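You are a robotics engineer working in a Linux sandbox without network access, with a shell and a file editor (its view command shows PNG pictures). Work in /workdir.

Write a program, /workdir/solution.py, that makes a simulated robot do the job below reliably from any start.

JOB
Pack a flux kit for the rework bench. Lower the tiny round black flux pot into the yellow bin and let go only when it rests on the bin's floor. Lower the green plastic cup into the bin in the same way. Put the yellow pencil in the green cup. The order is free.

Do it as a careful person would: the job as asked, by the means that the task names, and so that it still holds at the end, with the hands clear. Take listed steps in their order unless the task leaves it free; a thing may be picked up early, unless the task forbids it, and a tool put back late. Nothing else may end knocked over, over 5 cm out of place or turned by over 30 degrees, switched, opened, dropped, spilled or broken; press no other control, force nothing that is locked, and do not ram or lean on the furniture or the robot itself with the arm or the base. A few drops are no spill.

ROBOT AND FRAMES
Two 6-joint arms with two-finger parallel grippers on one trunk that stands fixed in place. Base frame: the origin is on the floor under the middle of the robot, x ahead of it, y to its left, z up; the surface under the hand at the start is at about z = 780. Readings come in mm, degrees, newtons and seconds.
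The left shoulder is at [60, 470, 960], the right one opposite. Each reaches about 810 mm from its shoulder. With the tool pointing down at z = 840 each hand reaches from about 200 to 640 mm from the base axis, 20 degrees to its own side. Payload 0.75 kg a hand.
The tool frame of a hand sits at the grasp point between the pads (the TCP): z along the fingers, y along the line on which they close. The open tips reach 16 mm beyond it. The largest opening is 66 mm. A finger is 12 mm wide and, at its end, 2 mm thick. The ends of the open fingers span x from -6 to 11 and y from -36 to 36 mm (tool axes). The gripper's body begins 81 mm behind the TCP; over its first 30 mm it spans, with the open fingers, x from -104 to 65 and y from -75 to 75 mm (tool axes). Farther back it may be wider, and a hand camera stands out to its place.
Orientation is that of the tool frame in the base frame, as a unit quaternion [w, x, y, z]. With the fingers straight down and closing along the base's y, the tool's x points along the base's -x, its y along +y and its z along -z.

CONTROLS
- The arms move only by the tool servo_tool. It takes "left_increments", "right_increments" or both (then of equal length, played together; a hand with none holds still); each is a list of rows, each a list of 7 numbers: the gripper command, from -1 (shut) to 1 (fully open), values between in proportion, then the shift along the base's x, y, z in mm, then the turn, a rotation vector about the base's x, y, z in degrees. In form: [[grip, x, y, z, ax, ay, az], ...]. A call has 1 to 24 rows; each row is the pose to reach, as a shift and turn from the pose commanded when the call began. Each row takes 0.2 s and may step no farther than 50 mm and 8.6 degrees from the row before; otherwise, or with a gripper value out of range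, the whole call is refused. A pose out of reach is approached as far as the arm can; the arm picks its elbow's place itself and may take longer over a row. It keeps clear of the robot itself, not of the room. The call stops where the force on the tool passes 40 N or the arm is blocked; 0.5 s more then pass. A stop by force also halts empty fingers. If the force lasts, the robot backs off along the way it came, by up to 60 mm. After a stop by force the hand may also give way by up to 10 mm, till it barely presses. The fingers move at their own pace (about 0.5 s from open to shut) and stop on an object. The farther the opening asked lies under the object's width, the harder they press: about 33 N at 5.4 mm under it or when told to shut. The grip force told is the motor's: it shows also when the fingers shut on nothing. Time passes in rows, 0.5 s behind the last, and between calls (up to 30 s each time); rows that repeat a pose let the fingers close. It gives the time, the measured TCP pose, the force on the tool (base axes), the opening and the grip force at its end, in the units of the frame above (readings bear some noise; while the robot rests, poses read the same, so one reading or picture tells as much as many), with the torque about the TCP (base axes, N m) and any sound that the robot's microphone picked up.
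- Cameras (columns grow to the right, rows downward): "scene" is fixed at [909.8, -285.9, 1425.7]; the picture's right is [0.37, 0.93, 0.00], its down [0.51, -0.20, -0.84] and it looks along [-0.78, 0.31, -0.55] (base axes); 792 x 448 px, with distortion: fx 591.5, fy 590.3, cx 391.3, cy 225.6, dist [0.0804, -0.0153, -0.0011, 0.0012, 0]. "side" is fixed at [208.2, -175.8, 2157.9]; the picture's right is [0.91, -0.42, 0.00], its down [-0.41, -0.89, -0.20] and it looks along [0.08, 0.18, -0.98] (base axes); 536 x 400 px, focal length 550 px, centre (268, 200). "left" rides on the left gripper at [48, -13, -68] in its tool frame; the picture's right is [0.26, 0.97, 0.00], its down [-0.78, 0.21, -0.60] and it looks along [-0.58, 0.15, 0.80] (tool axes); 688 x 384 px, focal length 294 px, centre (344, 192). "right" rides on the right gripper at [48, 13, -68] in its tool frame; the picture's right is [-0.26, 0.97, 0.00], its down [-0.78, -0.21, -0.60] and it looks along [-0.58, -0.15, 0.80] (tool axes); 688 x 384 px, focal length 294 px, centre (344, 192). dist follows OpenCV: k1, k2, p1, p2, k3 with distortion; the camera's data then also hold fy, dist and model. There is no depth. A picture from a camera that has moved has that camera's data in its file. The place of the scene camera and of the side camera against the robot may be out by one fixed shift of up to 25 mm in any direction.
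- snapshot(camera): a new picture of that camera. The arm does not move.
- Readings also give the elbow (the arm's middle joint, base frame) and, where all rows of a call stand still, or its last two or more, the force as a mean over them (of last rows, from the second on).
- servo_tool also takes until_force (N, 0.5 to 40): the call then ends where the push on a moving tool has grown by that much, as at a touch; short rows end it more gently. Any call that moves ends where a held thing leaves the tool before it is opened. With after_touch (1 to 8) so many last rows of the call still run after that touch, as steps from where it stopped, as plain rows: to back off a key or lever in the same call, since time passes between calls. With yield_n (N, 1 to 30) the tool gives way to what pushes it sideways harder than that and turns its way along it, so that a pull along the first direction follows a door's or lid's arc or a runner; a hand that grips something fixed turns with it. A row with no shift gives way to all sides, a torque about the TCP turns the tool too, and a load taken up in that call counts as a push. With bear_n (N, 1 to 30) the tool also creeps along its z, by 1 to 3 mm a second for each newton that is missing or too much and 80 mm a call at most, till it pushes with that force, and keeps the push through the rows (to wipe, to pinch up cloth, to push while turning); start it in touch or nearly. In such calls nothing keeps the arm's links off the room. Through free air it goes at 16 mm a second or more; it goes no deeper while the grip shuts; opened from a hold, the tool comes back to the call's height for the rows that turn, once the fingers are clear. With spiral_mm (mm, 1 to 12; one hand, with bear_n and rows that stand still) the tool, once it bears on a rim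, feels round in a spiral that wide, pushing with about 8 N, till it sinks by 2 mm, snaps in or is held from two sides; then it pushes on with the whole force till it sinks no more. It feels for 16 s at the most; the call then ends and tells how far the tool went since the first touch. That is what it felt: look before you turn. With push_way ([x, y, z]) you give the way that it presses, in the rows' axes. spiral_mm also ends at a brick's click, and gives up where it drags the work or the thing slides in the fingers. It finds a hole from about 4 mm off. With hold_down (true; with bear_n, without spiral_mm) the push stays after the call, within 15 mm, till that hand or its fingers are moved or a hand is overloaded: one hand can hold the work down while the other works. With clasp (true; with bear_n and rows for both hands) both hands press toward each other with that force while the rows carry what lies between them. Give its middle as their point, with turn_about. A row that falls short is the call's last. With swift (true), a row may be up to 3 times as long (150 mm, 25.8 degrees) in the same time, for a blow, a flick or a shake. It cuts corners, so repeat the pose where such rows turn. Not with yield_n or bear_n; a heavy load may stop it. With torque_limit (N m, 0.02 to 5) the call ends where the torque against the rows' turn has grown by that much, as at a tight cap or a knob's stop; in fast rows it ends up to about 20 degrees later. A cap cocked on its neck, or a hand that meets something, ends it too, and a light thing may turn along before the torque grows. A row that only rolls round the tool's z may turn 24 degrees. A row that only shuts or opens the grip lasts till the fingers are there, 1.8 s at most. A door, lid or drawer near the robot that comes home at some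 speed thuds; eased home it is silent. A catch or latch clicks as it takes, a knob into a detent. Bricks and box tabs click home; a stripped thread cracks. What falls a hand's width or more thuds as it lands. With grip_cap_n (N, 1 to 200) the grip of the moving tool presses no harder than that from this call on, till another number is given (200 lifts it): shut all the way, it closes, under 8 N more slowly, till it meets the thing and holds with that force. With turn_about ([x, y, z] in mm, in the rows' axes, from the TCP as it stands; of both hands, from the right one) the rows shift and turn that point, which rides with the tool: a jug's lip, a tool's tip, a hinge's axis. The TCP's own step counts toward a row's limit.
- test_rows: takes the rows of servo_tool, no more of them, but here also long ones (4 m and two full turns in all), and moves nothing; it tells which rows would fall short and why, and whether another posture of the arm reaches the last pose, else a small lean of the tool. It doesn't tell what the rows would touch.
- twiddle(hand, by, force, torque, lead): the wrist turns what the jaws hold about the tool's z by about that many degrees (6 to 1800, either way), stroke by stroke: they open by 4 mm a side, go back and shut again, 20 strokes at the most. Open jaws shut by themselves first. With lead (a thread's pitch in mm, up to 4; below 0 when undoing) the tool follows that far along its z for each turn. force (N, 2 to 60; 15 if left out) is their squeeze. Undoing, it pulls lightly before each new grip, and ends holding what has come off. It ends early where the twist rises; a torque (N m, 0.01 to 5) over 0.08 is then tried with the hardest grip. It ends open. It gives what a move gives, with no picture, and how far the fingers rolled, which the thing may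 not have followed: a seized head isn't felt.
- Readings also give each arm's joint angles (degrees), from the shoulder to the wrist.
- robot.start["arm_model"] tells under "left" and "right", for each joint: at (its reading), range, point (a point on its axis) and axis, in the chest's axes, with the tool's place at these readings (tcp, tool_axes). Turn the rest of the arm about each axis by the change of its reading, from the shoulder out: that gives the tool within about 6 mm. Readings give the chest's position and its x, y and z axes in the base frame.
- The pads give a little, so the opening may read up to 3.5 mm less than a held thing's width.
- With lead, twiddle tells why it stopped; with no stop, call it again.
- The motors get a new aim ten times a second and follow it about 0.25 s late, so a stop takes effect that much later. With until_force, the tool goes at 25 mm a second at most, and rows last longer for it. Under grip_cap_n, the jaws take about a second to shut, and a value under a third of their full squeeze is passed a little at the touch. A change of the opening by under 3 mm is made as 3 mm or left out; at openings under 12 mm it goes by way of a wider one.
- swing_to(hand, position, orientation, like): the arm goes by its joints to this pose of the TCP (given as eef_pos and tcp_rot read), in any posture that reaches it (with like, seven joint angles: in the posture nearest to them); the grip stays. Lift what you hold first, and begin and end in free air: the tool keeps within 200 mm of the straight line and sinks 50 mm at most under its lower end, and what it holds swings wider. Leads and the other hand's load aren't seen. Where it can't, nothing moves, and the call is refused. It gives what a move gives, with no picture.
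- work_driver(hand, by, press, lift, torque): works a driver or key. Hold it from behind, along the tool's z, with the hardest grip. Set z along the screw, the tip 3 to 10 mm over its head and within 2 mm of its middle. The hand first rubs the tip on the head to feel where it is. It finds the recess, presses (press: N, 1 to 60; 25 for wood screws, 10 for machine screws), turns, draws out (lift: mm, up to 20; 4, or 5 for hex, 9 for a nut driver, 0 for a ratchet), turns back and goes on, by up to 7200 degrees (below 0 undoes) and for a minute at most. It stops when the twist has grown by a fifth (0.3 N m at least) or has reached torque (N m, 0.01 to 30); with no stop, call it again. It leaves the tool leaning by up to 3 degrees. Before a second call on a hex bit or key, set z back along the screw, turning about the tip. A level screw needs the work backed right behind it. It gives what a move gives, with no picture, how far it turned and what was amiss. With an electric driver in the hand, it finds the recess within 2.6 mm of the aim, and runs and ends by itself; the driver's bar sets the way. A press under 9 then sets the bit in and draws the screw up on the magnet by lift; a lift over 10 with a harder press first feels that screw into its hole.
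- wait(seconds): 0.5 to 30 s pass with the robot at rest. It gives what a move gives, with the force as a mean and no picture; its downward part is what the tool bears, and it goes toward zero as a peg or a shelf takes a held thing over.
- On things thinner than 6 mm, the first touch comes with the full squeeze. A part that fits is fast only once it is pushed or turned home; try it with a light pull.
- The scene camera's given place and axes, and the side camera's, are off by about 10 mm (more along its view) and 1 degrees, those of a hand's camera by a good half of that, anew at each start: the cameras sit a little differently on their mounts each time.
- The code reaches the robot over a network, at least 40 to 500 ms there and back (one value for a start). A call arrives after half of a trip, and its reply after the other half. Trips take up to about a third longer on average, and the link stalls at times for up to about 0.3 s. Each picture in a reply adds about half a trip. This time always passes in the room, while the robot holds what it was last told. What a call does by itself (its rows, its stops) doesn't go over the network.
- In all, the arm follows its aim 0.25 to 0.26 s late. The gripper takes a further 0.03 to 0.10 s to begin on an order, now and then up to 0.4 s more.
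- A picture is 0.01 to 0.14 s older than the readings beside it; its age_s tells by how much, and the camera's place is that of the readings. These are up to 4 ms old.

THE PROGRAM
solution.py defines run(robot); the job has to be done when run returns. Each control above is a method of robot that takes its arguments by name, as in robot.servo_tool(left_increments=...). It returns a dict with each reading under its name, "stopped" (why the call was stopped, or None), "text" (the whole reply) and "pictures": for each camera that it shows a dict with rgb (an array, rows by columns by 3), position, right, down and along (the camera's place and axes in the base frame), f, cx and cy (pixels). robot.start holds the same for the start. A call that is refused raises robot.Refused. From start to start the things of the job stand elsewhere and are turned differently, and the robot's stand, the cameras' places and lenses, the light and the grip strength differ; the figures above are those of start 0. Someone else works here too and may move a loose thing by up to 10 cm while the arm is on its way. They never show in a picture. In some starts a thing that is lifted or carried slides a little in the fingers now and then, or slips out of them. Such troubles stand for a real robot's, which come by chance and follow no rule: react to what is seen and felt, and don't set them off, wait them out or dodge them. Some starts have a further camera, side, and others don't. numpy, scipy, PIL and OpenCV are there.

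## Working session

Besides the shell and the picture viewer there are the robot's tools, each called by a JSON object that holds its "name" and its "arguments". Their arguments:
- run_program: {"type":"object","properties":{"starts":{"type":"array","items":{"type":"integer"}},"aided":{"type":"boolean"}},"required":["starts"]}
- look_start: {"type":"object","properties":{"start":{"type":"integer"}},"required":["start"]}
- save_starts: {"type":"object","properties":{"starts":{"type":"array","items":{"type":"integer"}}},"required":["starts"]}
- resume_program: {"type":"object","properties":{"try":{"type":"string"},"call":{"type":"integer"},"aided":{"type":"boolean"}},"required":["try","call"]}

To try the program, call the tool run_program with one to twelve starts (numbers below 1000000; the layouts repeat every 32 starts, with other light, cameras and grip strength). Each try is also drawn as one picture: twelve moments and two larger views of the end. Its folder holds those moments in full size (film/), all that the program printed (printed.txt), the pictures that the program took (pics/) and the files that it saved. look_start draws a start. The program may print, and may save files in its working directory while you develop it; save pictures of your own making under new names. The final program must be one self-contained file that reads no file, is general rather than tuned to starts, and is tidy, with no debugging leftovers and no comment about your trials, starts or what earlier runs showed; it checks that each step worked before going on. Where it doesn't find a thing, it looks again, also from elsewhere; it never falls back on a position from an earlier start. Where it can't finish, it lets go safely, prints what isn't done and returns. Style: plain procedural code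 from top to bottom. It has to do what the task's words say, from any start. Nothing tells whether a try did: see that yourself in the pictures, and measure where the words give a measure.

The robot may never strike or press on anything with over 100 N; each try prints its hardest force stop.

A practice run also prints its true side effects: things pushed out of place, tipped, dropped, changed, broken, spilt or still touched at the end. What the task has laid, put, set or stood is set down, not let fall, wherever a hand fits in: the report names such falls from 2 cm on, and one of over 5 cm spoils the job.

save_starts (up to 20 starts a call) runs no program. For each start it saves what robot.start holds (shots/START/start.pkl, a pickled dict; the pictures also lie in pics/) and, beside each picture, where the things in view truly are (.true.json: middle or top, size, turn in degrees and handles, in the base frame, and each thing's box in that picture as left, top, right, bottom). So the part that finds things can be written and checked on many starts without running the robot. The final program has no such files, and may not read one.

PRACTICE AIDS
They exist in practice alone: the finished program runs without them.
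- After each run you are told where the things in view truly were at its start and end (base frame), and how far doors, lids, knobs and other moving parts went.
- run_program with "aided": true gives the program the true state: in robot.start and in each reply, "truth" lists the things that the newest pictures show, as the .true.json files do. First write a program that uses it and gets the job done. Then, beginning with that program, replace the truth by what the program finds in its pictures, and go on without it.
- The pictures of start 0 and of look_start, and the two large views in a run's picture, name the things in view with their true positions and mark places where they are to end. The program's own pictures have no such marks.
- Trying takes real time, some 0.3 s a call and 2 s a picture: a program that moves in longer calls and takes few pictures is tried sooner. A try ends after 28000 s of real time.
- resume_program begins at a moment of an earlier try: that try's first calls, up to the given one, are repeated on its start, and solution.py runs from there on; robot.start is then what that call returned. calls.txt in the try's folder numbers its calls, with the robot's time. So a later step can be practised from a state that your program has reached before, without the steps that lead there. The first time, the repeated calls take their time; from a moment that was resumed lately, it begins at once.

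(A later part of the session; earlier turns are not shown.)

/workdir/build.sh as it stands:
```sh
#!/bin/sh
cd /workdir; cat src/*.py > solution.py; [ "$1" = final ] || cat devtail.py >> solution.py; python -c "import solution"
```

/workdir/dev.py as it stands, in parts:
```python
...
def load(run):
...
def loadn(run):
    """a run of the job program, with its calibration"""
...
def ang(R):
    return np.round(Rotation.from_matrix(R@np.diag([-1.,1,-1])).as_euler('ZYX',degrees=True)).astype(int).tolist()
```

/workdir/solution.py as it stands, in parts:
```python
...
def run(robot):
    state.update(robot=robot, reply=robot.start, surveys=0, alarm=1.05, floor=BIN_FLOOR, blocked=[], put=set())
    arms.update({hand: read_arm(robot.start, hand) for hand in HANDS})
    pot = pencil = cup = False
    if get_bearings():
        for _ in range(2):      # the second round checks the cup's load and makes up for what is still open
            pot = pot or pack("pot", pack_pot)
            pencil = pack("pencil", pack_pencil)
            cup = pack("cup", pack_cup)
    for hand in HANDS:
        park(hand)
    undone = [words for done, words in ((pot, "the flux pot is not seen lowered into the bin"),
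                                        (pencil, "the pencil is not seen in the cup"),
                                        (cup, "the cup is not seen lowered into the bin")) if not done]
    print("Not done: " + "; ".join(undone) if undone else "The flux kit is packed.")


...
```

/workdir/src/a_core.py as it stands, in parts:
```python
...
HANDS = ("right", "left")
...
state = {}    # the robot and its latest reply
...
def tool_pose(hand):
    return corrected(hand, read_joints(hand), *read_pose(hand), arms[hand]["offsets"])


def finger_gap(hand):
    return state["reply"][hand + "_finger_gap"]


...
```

```bash
cd /workdir && python ev.py '020_start50' ; cat > t81.py <<'EOF'
from dev import *
L,E=loadn('020_start50')
for n in E['notes']:
    if 300<n['c0']<380 and n['f'] not in('glide',):
        print(' '*n['d'],n['c0'],n.get('c1'),n['f'],[a for a in n['a'] if isinstance(a,(str,int,float))],n['r'] if isinstance(n.get('r'),(bool,np.bool_)) else '', n.get('debug'))
for k in range(310,380):
    d=L[k][2]
    if isinstance(d,str) or 'left_eef_pos' not in d: continue
    T=d.get('truth') or [];T=T['things'] if isinstance(T,dict) else T
    t=next((t for t in T if t['name']=='plastic cup'),None)
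    state['reply']=d
    if t: print(k,L[k][0],t['centre'],t['tilt'],[(h,((np.array(t['centre'])-tool_pose(h)[1])@tool_pose(h)[0]).round(1),ang(tool_pose(h)[0]),finger_gap(h)) for h in HANDS if np.linalg.norm(t['centre']-tool_pose(h)[1])<100])
EOF
python t81.py
```

```text
020_start50
  64 pack_pot/take/approach/travel: bin [439, -76, 843]->[429, -11, 843] yaw -176->-176 tilt 0->0
  65 FAIL check_bin ['right'] 
  67 bin_has_moved None
  334 cup SHIFTED
  378 pack_cup/set_down/let_go/set_gap: cup [438, 39, 843]->[450, 29, 841] yaw -96->-105 tilt 24->11
  379 pack_cup/set_down/let_go/rise: cup [450, 29, 841]->[444, 28, 837] yaw -105->-111 tilt 11->0
     302 304 look ['left']  None
     304 304 fit_edges ['cup', 'view54']  None
     304 306 check_bin ['left'] True None
      304 306 look ['right']  None
      306 306 bin_has_moved ['view55'] False None
     306 308 lower ['left', 28] True None
     308 310 look ['left']  None
     310 310 fit_edges ['cup', 'view56']  None
    310 314 lower ['left', 0] True None
    314 315 set_gap ['left', 16.0]  None
    315 316 set_gap ['left', 0]  None
    316 317 rise ['left']  None
    317 319 has_shifted ['left'] False None
     317 319 look ['left']  None
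     319 319 fit_held_cup ['view57']  None
   319 382 set_down ['left', 'fn'] True None
    319 319 plan_cup_set ['left']  None
    319 320 travel ['left'] True None
     319 319 rise ['left']  None
    320 322 has_shifted ['left'] False None
     320 322 look ['left']  None
     322 322 fit_held_cup ['view58']  None
    322 324 check_bin ['left'] True None
     322 324 look ['right']  None
     324 324 bin_has_moved ['view59'] False None
    324 329 lower ['left', 60] True None
    329 331 check_bin ['left'] True None
     329 331 look ['right']  None
     331 331 bin_has_moved ['view60'] False None
    331 334 lower ['left', 18] True None
    334 336 has_shifted ['left'] True None
     334 336 look ['left']  None
     336 336 fit_held_cup ['view61']  None
    336 336 plan_cup_set ['left']  None
    336 339 travel ['left'] True None
     336 337 rise ['left']  None
    339 341 has_shifted ['left'] False None
     339 341 look ['left']  None
     341 341 fit_held_cup ['view62']  None
    341 343 check_bin ['left'] True None
     341 343 look ['right']  None
     343 343 bin_has_moved ['view63'] False None
    343 348 lower ['left', 60] True None
    348 350 check_bin ['left'] True None
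     348 350 look ['right']  None
     350 350 bin_has_moved ['view64'] False None
    350 352 lower ['left', 18] True None
    352 354 has_shifted ['left'] False None
     352 354 look ['left']  None
     354 354 fit_held_cup ['view65']  None
    354 356 check_bin ['left'] True None
     354 356 look ['right']  None
     356 356 bin_has_moved ['view66'] False None
    356 378 touch_down ['left', 30] True None
    378 382 let_go ['left']  None
     378 379 set_gap ['left', 24.0]  None
     379 381 rise ['left']  None
310 servo_tool [399.0, 235.0, 833.0] 0 [('left', array([ 20.5, -27.9,  63.9]), [-79, -15, -5], 35.9)]
311 servo_tool [399.0, 235.0, 833.0] 0 [('left', array([ 18.2, -28. ,  58.9]), [-79, -15, -5], 35.9)]
312 servo_tool [399.0, 235.0, 833.0] 0 [('left', array([ 16.3, -27.3,  52.9]), [-79, -15, -5], 35.9)]
313 servo_tool [399.0, 235.0, 833.0] 0 [('left', array([ 14.8, -29. ,  47.4]), [-79, -15, -5], 35.9)]
314 servo_tool [399.0, 235.0, 833.0] 0 [('left', array([ 15. , -29.5,  46.1]), [-78, -15, -6], 15.4)]
315 servo_tool [397.0, 235.0, 835.0] 4 [('left', array([ 13.7, -30.6,  44. ]), [-78, -15, -6], 3.0)]
316 servo_tool [398.0, 235.0, 989.0] 6 [('left', array([ 14.3, -30.2,  44.2]), [-78, -14, -7], 3.0)]
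317 wait [399.0, 235.0, 991.0] 6 [('left', array([ 13.8, -29.8,  43.4]), [-78, -14, -7], 3.0)]
319 servo_tool [416.0, 13.0, 1006.0] 0 [('left', array([  9.7, -28.1,  43.3]), [1, -15, -1], 3.0)]
320 wait [416.0, 13.0, 1006.0] 0 [('left', array([  9.8, -27.8,  43.5]), [1, -15, -1], 3.0)]
322 wait [416.0, 13.0, 1006.0] 0 [('left', array([  9.7, -27.1,  43.4]), [1, -15, -1], 3.0)]
324 servo_tool [415.0, 6.0, 968.0] 2 [('left', array([ 10.1, -27.8,  43.3]), [0, -13, -2], 3.0)]
325 servo_tool [413.0, 8.0, 940.0] 3 [('left', array([ 10.2, -28.8,  43.6]), [1, -14, -4], 3.0)]
326 servo_tool [415.0, 9.0, 924.0] 4 [('left', array([ 10. , -28.1,  43.1]), [1, -14, -5], 3.0)]
327 servo_tool [417.0, 9.0, 914.0] 4 [('left', array([ 10.5, -28.3,  42.8]), [1, -15, -5], 3.0)]
328 servo_tool [416.0, 8.0, 903.0] 3 [('left', array([ 10.1, -29. ,  43.6]), [1, -14, -4], 3.0)]
329 wait [415.0, 8.0, 903.0] 3 [('left', array([ 10.6, -29. ,  42.6]), [1, -14, -4], 3.0)]
331 servo_tool [416.0, 7.0, 888.0] 3 [('left', array([ 10. , -28.8,  42.8]), [1, -14, -4], 3.0)]
332 servo_tool [414.0, 8.0, 869.0] 3 [('left', array([ 11.3, -28.7,  43.4]), [1, -14, -4], 3.0)]
333 servo_tool [414.0, 8.0, 855.0] 3 [('left', array([ 10.2, -29.6,  42.7]), [1, -13, -3], 3.0)]
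334 wait [414.0, 8.0, 854.0] 3 [('left', array([ 10.4, -29.5,  43.5]), [1, -13, -3], 3.0)]
336 servo_tool [413.0, 9.0, 998.0] 2 [('left', array([  9.9, -27.4,  43.4]), [1, -13, -3], 3.0)]
337 servo_tool [360.0, 67.0, 1001.0] 11 [('left', array([ 14. , -29.7,  42.9]), [-88, -4, -2], 3.0)]
338 servo_tool [420.0, 63.0, 995.0] 21 [('left', array([ 11.6, -34.3,  42.8]), [165, 7, 2], 3.0)]
339 wait [421.0, 62.0, 995.0] 21 [('left', array([ 12.3, -34.1,  42.8]), [165, 7, 2], 3.0)]
341 wait [421.0, 62.0, 995.0] 21 [('left', array([ 11.5, -34.2,  43.1]), [165, 7, 3], 3.0)]
343 servo_tool [426.0, 59.0, 981.0] 22 [('left', array([ 12.2, -33.9,  42.8]), [165, 7, 2], 3.0)]
344 servo_tool [431.0, 51.0, 974.0] 24 [('left', array([ 11.8, -34. ,  43.6]), [165, 9, 3], 3.0)]
345 servo_tool [436.0, 43.0, 936.0] 23 [('left', array([ 11.5, -33.2,  43.3]), [166, 8, 2], 3.0)]
346 servo_tool [438.0, 40.0, 919.0] 23 [('left', array([ 12. , -33.4,  43.5]), [165, 8, 3], 3.0)]
347 servo_tool [437.0, 42.0, 890.0] 22 [('left', array([ 11.9, -33.4,  43. ]), [165, 8, 2], 3.0)]
348 wait [436.0, 42.0, 888.0] 22 [('left', array([ 11.3, -32.8,  43.7]), [165, 8, 2], 3.0)]
350 servo_tool [437.0, 42.0, 871.0] 22 [('left', array([ 11.5, -33.3,  43.5]), [165, 8, 3], 3.0)]
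351 servo_tool [437.0, 42.0, 856.0] 23 [('left', array([ 11.6, -33.1,  43.5]), [165, 8, 3], 3.0)]
352 wait [437.0, 42.0, 856.0] 23 [('left', array([ 11.8, -32.8,  43.1]), [165, 8, 3], 3.0)]
354 wait [437.0, 42.0, 856.0] 23 [('left', array([ 11.8, -32.6,  43.2]), [165, 8, 3], 3.0)]
356 servo_tool [437.0, 42.0, 856.0] 23 [('left', array([ 11.5, -32.7,  43.1]), [165, 8, 3], 3.0)]
357 servo_tool [437.0, 42.0, 856.0] 23 [('left', array([ 11.2, -33. ,  42.5]), [165, 8, 3], 3.0)]
358 servo_tool [437.0, 42.0, 854.0] 23 [('left', array([ 11.4, -32.9,  42.7]), [165, 8, 3], 3.0)]
359 servo_tool [438.0, 41.0, 853.0] 23 [('left', array([ 11.9, -32.7,  43.7]), [165, 9, 3], 3.0)]
360 servo_tool [438.0, 41.0, 852.0] 23 [('left', array([ 12.1, -32.5,  43.3]), [165, 9, 3], 3.0)]
361 servo_tool [437.0, 42.0, 851.0] 23 [('left', array([ 11.2, -32.9,  42.8]), [165, 9, 3], 3.0)]
362 servo_tool [437.0, 41.0, 850.0] 23 [('left', array([ 11.2, -32.1,  43.7]), [165, 9, 3], 3.0)]
363 servo_tool [437.0, 42.0, 848.0] 23 [('left', array([ 11.3, -32.9,  43.1]), [165, 9, 3], 3.0)]
364 servo_tool [437.0, 42.0, 847.0] 23 [('left', array([ 11.6, -32.5,  42.5]), [165, 9, 3], 3.0)]
365 servo_tool [437.0, 42.0, 846.0] 23 [('left', array([ 11. , -32.8,  43.3]), [165, 9, 3], 3.0)]
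366 servo_tool [437.0, 42.0, 846.0] 23 [('left', array([ 10.9, -32.9,  43.1]), [165, 9, 3], 3.0)]
367 servo_tool [438.0, 41.0, 846.0] 23 [('left', array([ 11.9, -32.3,  43.2]), [165, 9, 3], 3.0)]
368 servo_tool [438.0, 41.0, 845.0] 23 [('left', array([ 11.8, -32.9,  43.1]), [165, 9, 3], 3.0)]
369 servo_tool [438.0, 40.0, 845.0] 24 [('left', array([ 11.6, -32.4,  42.8]), [165, 9, 4], 3.0)]
370 servo_tool [438.0, 41.0, 843.0] 24 [('left', array([ 11.5, -32.9,  42.9]), [165, 9, 3], 3.0)]
371 servo_tool [438.0, 40.0, 843.0] 23 [('left', array([ 11.1, -32.4,  42.4]), [165, 9, 4], 3.0)]
372 servo_tool [438.0, 40.0, 843.0] 23 [('left', array([ 10.9, -32.5,  42.3]), [165, 9, 4], 3.0)]
373 servo_tool [438.0, 40.0, 843.0] 23 [('left', array([ 10.4, -33.2,  42. ]), [165, 9, 4], 3.0)]
374 servo_tool [438.0, 40.0, 843.0] 24 [('left', array([ 10.2, -33.9,  41.4]), [165, 10, 4], 3.0)]
375 servo_tool [438.0, 40.0, 843.0] 24 [('left', array([ 10. , -34. ,  41.3]), [165, 10, 4], 3.0)]
376 servo_tool [438.0, 39.0, 843.0] 24 [('left', array([ 10.1, -34.4,  41. ]), [165, 10, 4], 3.0)]
377 servo_tool [438.0, 39.0, 843.0] 24 [('left', array([ 10.3, -34. ,  41.2]), [165, 10, 4], 3.0)]
378 servo_tool [450.0, 29.0, 841.0] 11 [('left', array([ 23.3, -26.9,  46.2]), [165, 10, 4], 24.0)]
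379 servo_tool [444.0, 28.0, 837.0] 0 []
```

```bash
cd /workdir && sed -i 's/floor=BIN_FLOOR, blocked/floor=BIN_FLOOR + 7, blocked/' solution.py && grep -n "floor=BIN" solution.py
```

```text
1405:    state.update(robot=robot, reply=robot.start, surveys=0, alarm=1.05, floor=BIN_FLOOR + 7, blocked=[], put=set())
```

{"name": "run_program", "arguments": {"starts": [1,5,9,14], "aided": true}}

```text
start 1: the program ran to its end; ended at 532 s after 400 calls; force stops 0; side effects: none; picture: runs/028_start1/film.png
truly, at the start (base frame, mm): flux pot middle [505.0, -410.0, 789.0], turned 106.0 degrees; parts bin middle [372.0, -121.0, 843.0], turned -140.0 degrees; plastic cup middle [389.0, 97.0, 833.0], turned 180.0 degrees; pencil middle [355.0, 288.0, 784.0], turned -123.0 degrees; glue box middle [370.0, -418.0, 789.0], turned -90.0 degrees
truly, at the end (base frame, mm): flux pot middle [404.0, -98.0, 793.0], turned 102.0 degrees; parts bin middle [372.0, -121.0, 843.0], turned -140.0 degrees; plastic cup middle [396.0, -157.0, 837.0], turned 115.0 degrees; pencil middle [392.0, -159.0, 824.0], turned 106.0 degrees; glue box middle [370.0, -418.0, 789.0], turned -90.0 degrees; test jig power switch middle [595.0, 391.0, 827.0], slid to 0.0 (shut 0.0, open 12.0)
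truly, parts that move: top gift box lid turns from 0 (shut) to 150 (open) degrees: -0 at the start, -0 to -0 on the way, -0 at the end; test jig power switch slides from 0 (shut) to 12 (open) mm: 0 at the start, 0 to 0 on the way, 0 at the end; middle gift box lid turns from 0 (shut) to 150 (open) degrees: -0 at the start, -0 to -0 on the way, -0 at the end; bottom gift box lid turns from 0 (shut) to 150 (open) degrees: -0 at the start, -0 to -0 on the way, -0 at the end; test jig test button slides from 0 (shut) to 2 (open) mm: -0 at the start, -0 to -0 on the way, -0 at the end; test jig erase button slides from 0 (shut) to 2 (open) mm: -0 at the start, -0 to -0 on the way, -0 at the end; test jig flash button slides from 0 (shut) to 2 (open) mm: -0 at the start, -0 to -0 on the way, -0 at the end; test jig clamp turns from 0 (shut) to 100 (open) degrees: -0 at the start, -0 to -0 on the way, -0 at the end
The flux kit is packed.

start 5: the program ran to its end; ended at 492 s after 366 calls; force stops 0; side effects: none; picture: runs/028_start5/film.png
truly, at the start (base frame, mm): flux pot middle [456.0, -379.0, 789.0], turned -22.0 degrees; parts bin middle [355.0, -133.0, 843.0], turned -173.0 degrees; plastic cup middle [350.0, 90.0, 833.0], turned -20.0 degrees; pencil middle [256.0, 325.0, 784.0], turned 137.0 degrees; glue box middle [320.0, -418.0, 789.0], turned -90.0 degrees; build list middle [560.0, -7.0, 780.0], its own corners [[518.0, 105.0, 780.0], [489.0, -103.0, 780.0], [603.0, -119.0, 780.0], [632.0, 89.0, 780.0]], 100% lying open; antistatic brush middle [569.0, -325.0, 786.0], turned 0.0 degrees; top gift box lid middle [732.0, -195.0, 945.0], turned to -0.0 degrees (shut 0.0, open 150.0); circuit board middle [540.0, -400.0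, 790.0], turned -90.0 degrees; open watch head middle [540.0, -400.0, 789.0], turned -90.0 degrees
truly, at the end (base frame, mm): flux pot middle [397.0, -131.0, 793.0], turned -130.0 degrees; parts bin middle [355.0, -133.0, 843.0], turned -173.0 degrees; plastic cup middle [353.0, -78.0, 837.0], turned 66.0 degrees; pencil middle [354.0, -78.0, 824.0], turned 144.0 degrees; glue box middle [320.0, -418.0, 789.0], turned -90.0 degrees; test jig power switch middle [545.0, 391.0, 827.0], slid to 0.0 (shut 0.0, open 12.0); circuit board middle [535.0, -455.0, 790.0], turned -55.0 degrees; open watch head middle [535.0, -455.0, 789.0], turned -90.0 degrees; case back middle [530.0, -520.0, 785.0], turned -90.0 degrees; circuit board middle [540.0, -400.0, 790.0], turned -90.0 degrees; open watch head middle [540.0, -400.0, 789.0], turned -90.0 degrees; smudged case back middle [530.0, -568.0, 785.0], turned -90.0 degrees; test jig flash button middle [584.0, 429.0, 821.0], slid to -0.0 (shut 0.0, open 2.0); test jig test button middle [584.0, 385.0, 821.0], slid to -0.0 (shut 0.0, open 2.0)
truly, parts that move: top gift box lid turns from 0 (shut) to 150 (open) degrees: -0 at the start, -0 to -0 on the way, -0 at the end; test jig power switch slides from 0 (shut) to 12 (open) mm: 0 at the start, 0 to 0 on the way, 0 at the end; test jig flash button slides from 0 (shut) to 2 (open) mm: -0 at the start, -0 to -0 on the way, -0 at the end; test jig test button slides from 0 (shut) to 2 (open) mm: -0 at the start, -0 to -0 on the way, -0 at the end; middle gift box lid turns from 0 (shut) to 150 (open) degrees: -0 at the start, -0 to -0 on the way, -0 at the end; bottom gift box lid turns from 0 (shut) to 150 (open) degrees: -0 at the start, -0 to -0 on the way, -0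 at the end; first part of the holed strap turns from -40 (shut) to 40 (open) degrees: 0.3 at the start, 0.3 to 0.3 on the way, 0.3 at the end; test jig erase button slides from 0 (shut) to 2 (open) mm: -0 at the start, -0 to -0 on the way, -0 at the end
The flux kit is packed.

start 9: the program ran to its end; ended at 596 s after 354 calls; force stops 0; side effects: none; picture: runs/028_start9/film.png
truly, at the start (base frame, mm): flux pot middle [336.0, -320.0, 789.0], turned -13.0 degrees; parts bin middle [372.0, -111.0, 843.0], turned 19.0 degrees; plastic cup middle [464.0, 248.0, 833.0], turned 65.0 degrees; pencil middle [321.0, 217.0, 784.0], turned -108.0 degrees; test jig power switch middle [595.0, 391.0, 827.0], slid to 0.0 (shut 0.0, open 12.0)
truly, at the end (base frame, mm): flux pot middle [420.0, -110.0, 793.0], turned -124.0 degrees; parts bin middle [372.0, -111.0, 843.0], turned 19.0 degrees; plastic cup middle [371.0, -137.0, 837.0], turned 99.0 degrees; pencil middle [368.0, -136.0, 824.0], turned -99.0 degrees; glue box middle [370.0, -418.0, 789.0], turned -90.0 degrees; circuit board middle [585.0, -455.0, 790.0], turned -55.0 degrees; open watch head middle [585.0, -455.0, 789.0], turned -90.0 degrees; case back middle [580.0, -520.0, 785.0], turned -90.0 degrees
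truly, parts that move: test jig power switch slides from 0 (shut) to 12 (open) mm: 0 at the start, 0 to 0 on the way, 0 at the end; top gift box lid turns from 0 (shut) to 150 (open) degrees: -0 at the start, -0 to -0 on the way, -0 at the end; middle gift box lid turns from 0 (shut) to 150 (open) degrees: -0 at the start, -0 to -0 on the way, -0 at the end; bottom gift box lid turns from 0 (shut) to 150 (open) degrees: -0 at the start, -0 to -0 on the way, -0 at the end; test jig erase button slides from 0 (shut) to 2 (open) mm: -0 at the start, -0 to -0 on the way, -0 at the end; test jig clamp turns from 0 (shut) to 100 (open) degrees: -0 at the start, -0 to -0 on the way, -0 at the end; test jig test button slides from 0 (shut) to 2 (open) mm: -0 at the start, -0 to -0 on the way, -0 at the end; test jig flash button slides from 0 (shut) to 2 (open) mm: -0 at the start, -0 to -0 on the way, -0 at the end
The flux kit is packed.

start 14: the program ran to its end; ended at 662 s after 374 calls; force stops 0; side effects: none; picture: runs/028_start14/film.png
truly, at the start (base frame, mm): flux pot middle [458.0, -173.0, 789.0], turned 33.0 degrees; parts bin middle [366.0, -17.0, 843.0], turned -93.0 degrees; plastic cup middle [392.0, 157.0, 833.0], turned -68.0 degrees; pencil middle [420.0, 385.0, 784.0], turned 99.0 degrees; test jig power switch middle [595.0, 391.0, 827.0], slid to 0.0 (shut 0.0, open 12.0); test jig erase button middle [634.0, 341.0, 821.0], slid to -0.0 (shut 0.0, open 2.0); test jig test button middle [634.0, 385.0, 821.0], slid to -0.0 (shut 0.0, open 2.0); test jig flash button middle [634.0, 429.0, 821.0], slid to -0.0 (shut 0.0, open 2.0)
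truly, at the end (base frame, mm): flux pot middle [349.0, -56.0, 793.0], turned 173.0 degrees; parts bin middle [366.0, -17.0, 843.0], turned -93.0 degrees; plastic cup middle [402.0, -14.0, 837.0], turned 10.0 degrees; pencil middle [400.0, -14.0, 824.0], turned -71.0 degrees; glue box middle [370.0, -418.0, 789.0], turned -90.0 degrees
truly, parts that move: test jig power switch slides from 0 (shut) to 12 (open) mm: 0 at the start, 0 to 0 on the way, 0 at the end; test jig erase button slides from 0 (shut) to 2 (open) mm: -0 at the start, -0 to -0 on the way, -0 at the end; test jig test button slides from 0 (shut) to 2 (open) mm: -0 at the start, -0 to -0 on the way, -0 at the end; test jig flash button slides from 0 (shut) to 2 (open) mm: -0 at the start, -0 to -0 on the way, -0 at the end; top gift box lid turns from 0 (shut) to 150 (open) degrees: -0 at the start, -0 to -0 on the way, -0 at the end; middle gift box lid turns from 0 (shut) to 150 (open) degrees: -0 at the start, -0 to -0 on the way, -0 at the end; bottom gift box lid turns from 0 (shut) to 150 (open) degrees: -0 at the start, -0 to -0 on the way, -0 at the end; test jig clamp turns from 0 (shut) to 100 (open) degrees: -0 at the start, -0 to -0 on the way, -0 at the end
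The flux kit is packed.
```

```bash
cd /workdir && python ev.py '028_*'; cat > t82.py <<'EOF'
from dev import *
for run in sorted(glob.glob('/workdir/runs/028_*')):
    E=pickle.load(open(run+'/end.pkl','rb'));print(run)
    for n in E['notes']:
        if n['f'] in('pack_pot','rests_on_tips','give_up','let_go') and n['c0']<260: print(' '*n['d'],n['c0'],n['f'],n.get('r'), n['world']['pot'].round(1))
EOF
python t82.py
```

```text
028_start1
  86 FAIL set_down ['right', 'fn'] 
  143 FAIL rests_on_tips ['right'] 
  203 FAIL rests_on_tips ['right'] 
  249 pack_pencil/take/rise STOP stopped in row 6 (left hand): the held thing left the tool; the commanded pose is now the measured one
  249 pack_pencil/take/rise: pencil [356, 288, 784]->[402, 291, 784] yaw -124->-113 tilt 0->180
  386 FAIL rests_on_tips ['right'] 
028_start14
  0 calib 342
  88 FAIL set_down ['right', 'fn'] 
  150 FAIL rests_on_tips ['right'] 
  151 pack_pot/give_up/set_down/let_go/rise: pot [459, -171, 789]->[456, -171, 789] yaw 33->30 tilt 0->0
  213 FAIL rests_on_tips ['right'] 
  360 FAIL rests_on_tips ['left'] 
028_start5
  85 FAIL set_down ['right', 'fn'] 
  141 FAIL rests_on_tips ['right'] 
  156 pack_pot/take/approach/lower: pot [455, -376, 789]->[452, -322, 789] yaw -21->-21 tilt 0->0
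  157 pack_pot/take/approach/look: pot [452, -322, 789]->[452, -316, 789] yaw -21->-21 tilt 0->0
  159 FAIL fit_edges ['pot', 'view31'] 
  162 FAIL look_for ['pot'] 
  218 FAIL rests_on_tips ['right'] 
  354 FAIL rests_on_tips ['right'] 
028_start9
  85 pack_pot/take/set_gap: pot [336, -320, 789]->[334, -322, 789] yaw -13->-12 tilt 0->1
  87 FAIL set_down ['right', 'fn'] 
  142 FAIL rests_on_tips ['right'] 
  173 pack_pot/take/set_gap: pot [338, -320, 789]->[335, -322, 789] yaw -12->-12 tilt 0->1
  203 FAIL rests_on_tips ['right'] 
  340 FAIL rests_on_tips ['left'] 
/workdir/runs/028_start1
  62 pack_pot None [ 506.4 -413.3  780.     0. ]
    114 rests_on_tips True [ 504.4 -414.   780.     0. ]
   114 give_up None [ 506.4 -413.3  780.     0. ]
     143 rests_on_tips False [ 504.4 -414.   780.     0. ]
     143 let_go None [ 506.4 -413.3  780.     0. ]
    147 let_go None [ 506.4 -413.3  780.     0. ]
  152 pack_pot None [ 406.1 -101.4  784.     0. ]
    203 rests_on_tips False [ 506.3 -410.9  780.     0. ]
    203 let_go None [ 406.1 -101.4  784.     0. ]
   251 give_up None [404.1 -99.3 784.    0. ]
    251 let_go None [404.1 -99.3 784.    0. ]
/workdir/runs/028_start14
  62 pack_pot None [ 464.5 -166.   780.     0. ]
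    119 rests_on_tips True [ 463.5 -168.2  780.     0. ]
   119 give_up None [ 464.5 -166.   780.     0. ]
     150 rests_on_tips False [ 463.5 -168.2  780.     0. ]
     150 let_go None [ 464.5 -166.   780.     0. ]
    154 let_go None [ 464.5 -166.   780.     0. ]
  159 pack_pot None [351.3 -50.4 784.    0. ]
    213 rests_on_tips False [ 462.  -166.7  780.     0. ]
    213 let_go None [351.3 -50.4 784.    0. ]
/workdir/runs/028_start5
  62 pack_pot None [ 442.2 -388.3  780.     0. ]
    113 rests_on_tips True [ 443.  -390.1  780.     0. ]
   113 give_up None [ 442.2 -388.3  780.     0. ]
     141 rests_on_tips False [ 443.  -390.1  780.     0. ]
     141 let_go None [ 442.2 -388.3  780.     0. ]
    144 let_go None [ 442.2 -388.3  780.     0. ]
  148 pack_pot None [ 441.7 -385.1  780.     0. ]
   159 give_up None [ 441.7 -385.1  780.     0. ]
    159 let_go None [ 441.7 -385.1  780.     0. ]
  169 pack_pot None [ 392.1 -140.9  784.     0. ]
    218 rests_on_tips False [ 439.8 -323.5  780.     0. ]
    218 let_go None [ 392.1 -140.9  784.     0. ]
/workdir/runs/028_start9
  62 pack_pot None [ 332.3 -320.2  780.     0. ]
    114 rests_on_tips True [ 328.9 -321.7  780.     0. ]
   114 give_up None [ 332.3 -320.2  780.     0. ]
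     142 rests_on_tips False [ 328.9 -321.7  780.     0. ]
     142 let_go None [ 332.3 -320.2  780.     0. ]
    145 let_go None [ 332.3 -320.2  780.     0. ]
  150 pack_pot None [ 415.6 -111.6  784.     0. ]
    203 rests_on_tips False [ 330.5 -322.5  780.     0. ]
    203 let_go None [ 415.6 -111.6  784.     0. ]
```

```bash
cd /workdir && ./build.sh final && cp -r src bak/src_029 && cp solution.py bak/solution_final2.py && awk 'length>120' solution.py; grep -n "floor=BIN" solution.py; grep -n -i "debug\|pickle\|open(\|truth\|print(" solution.py; python -m pyflakes solution.py 2>&1 | head; python - <<'EOF'
import re,ast
s=open('/workdir/solution.py').read();t=ast.parse(s)
names=[n.name for n in t.body if isinstance(n,ast.FunctionDef)]+[x.id for n in t.body if isinstance(n,ast.Assign) for tg in n.targets for x in ast.walk(tg) if isinstance(x,ast.Name)]
print([n for n in names if len(re.findall(r'\b'+n+r'\b',s))<2]); print(len(s.split('\n')))
EOF
```

```text
1405:    state.update(robot=robot, reply=robot.start, surveys=0, alarm=1.05, floor=BIN_FLOOR, blocked=[], put=set())
1418:    print("Not done: " + "; ".join(undone) if undone else "The flux kit is packed.")
python3.13: No module named pyflakes
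[]
1419
```

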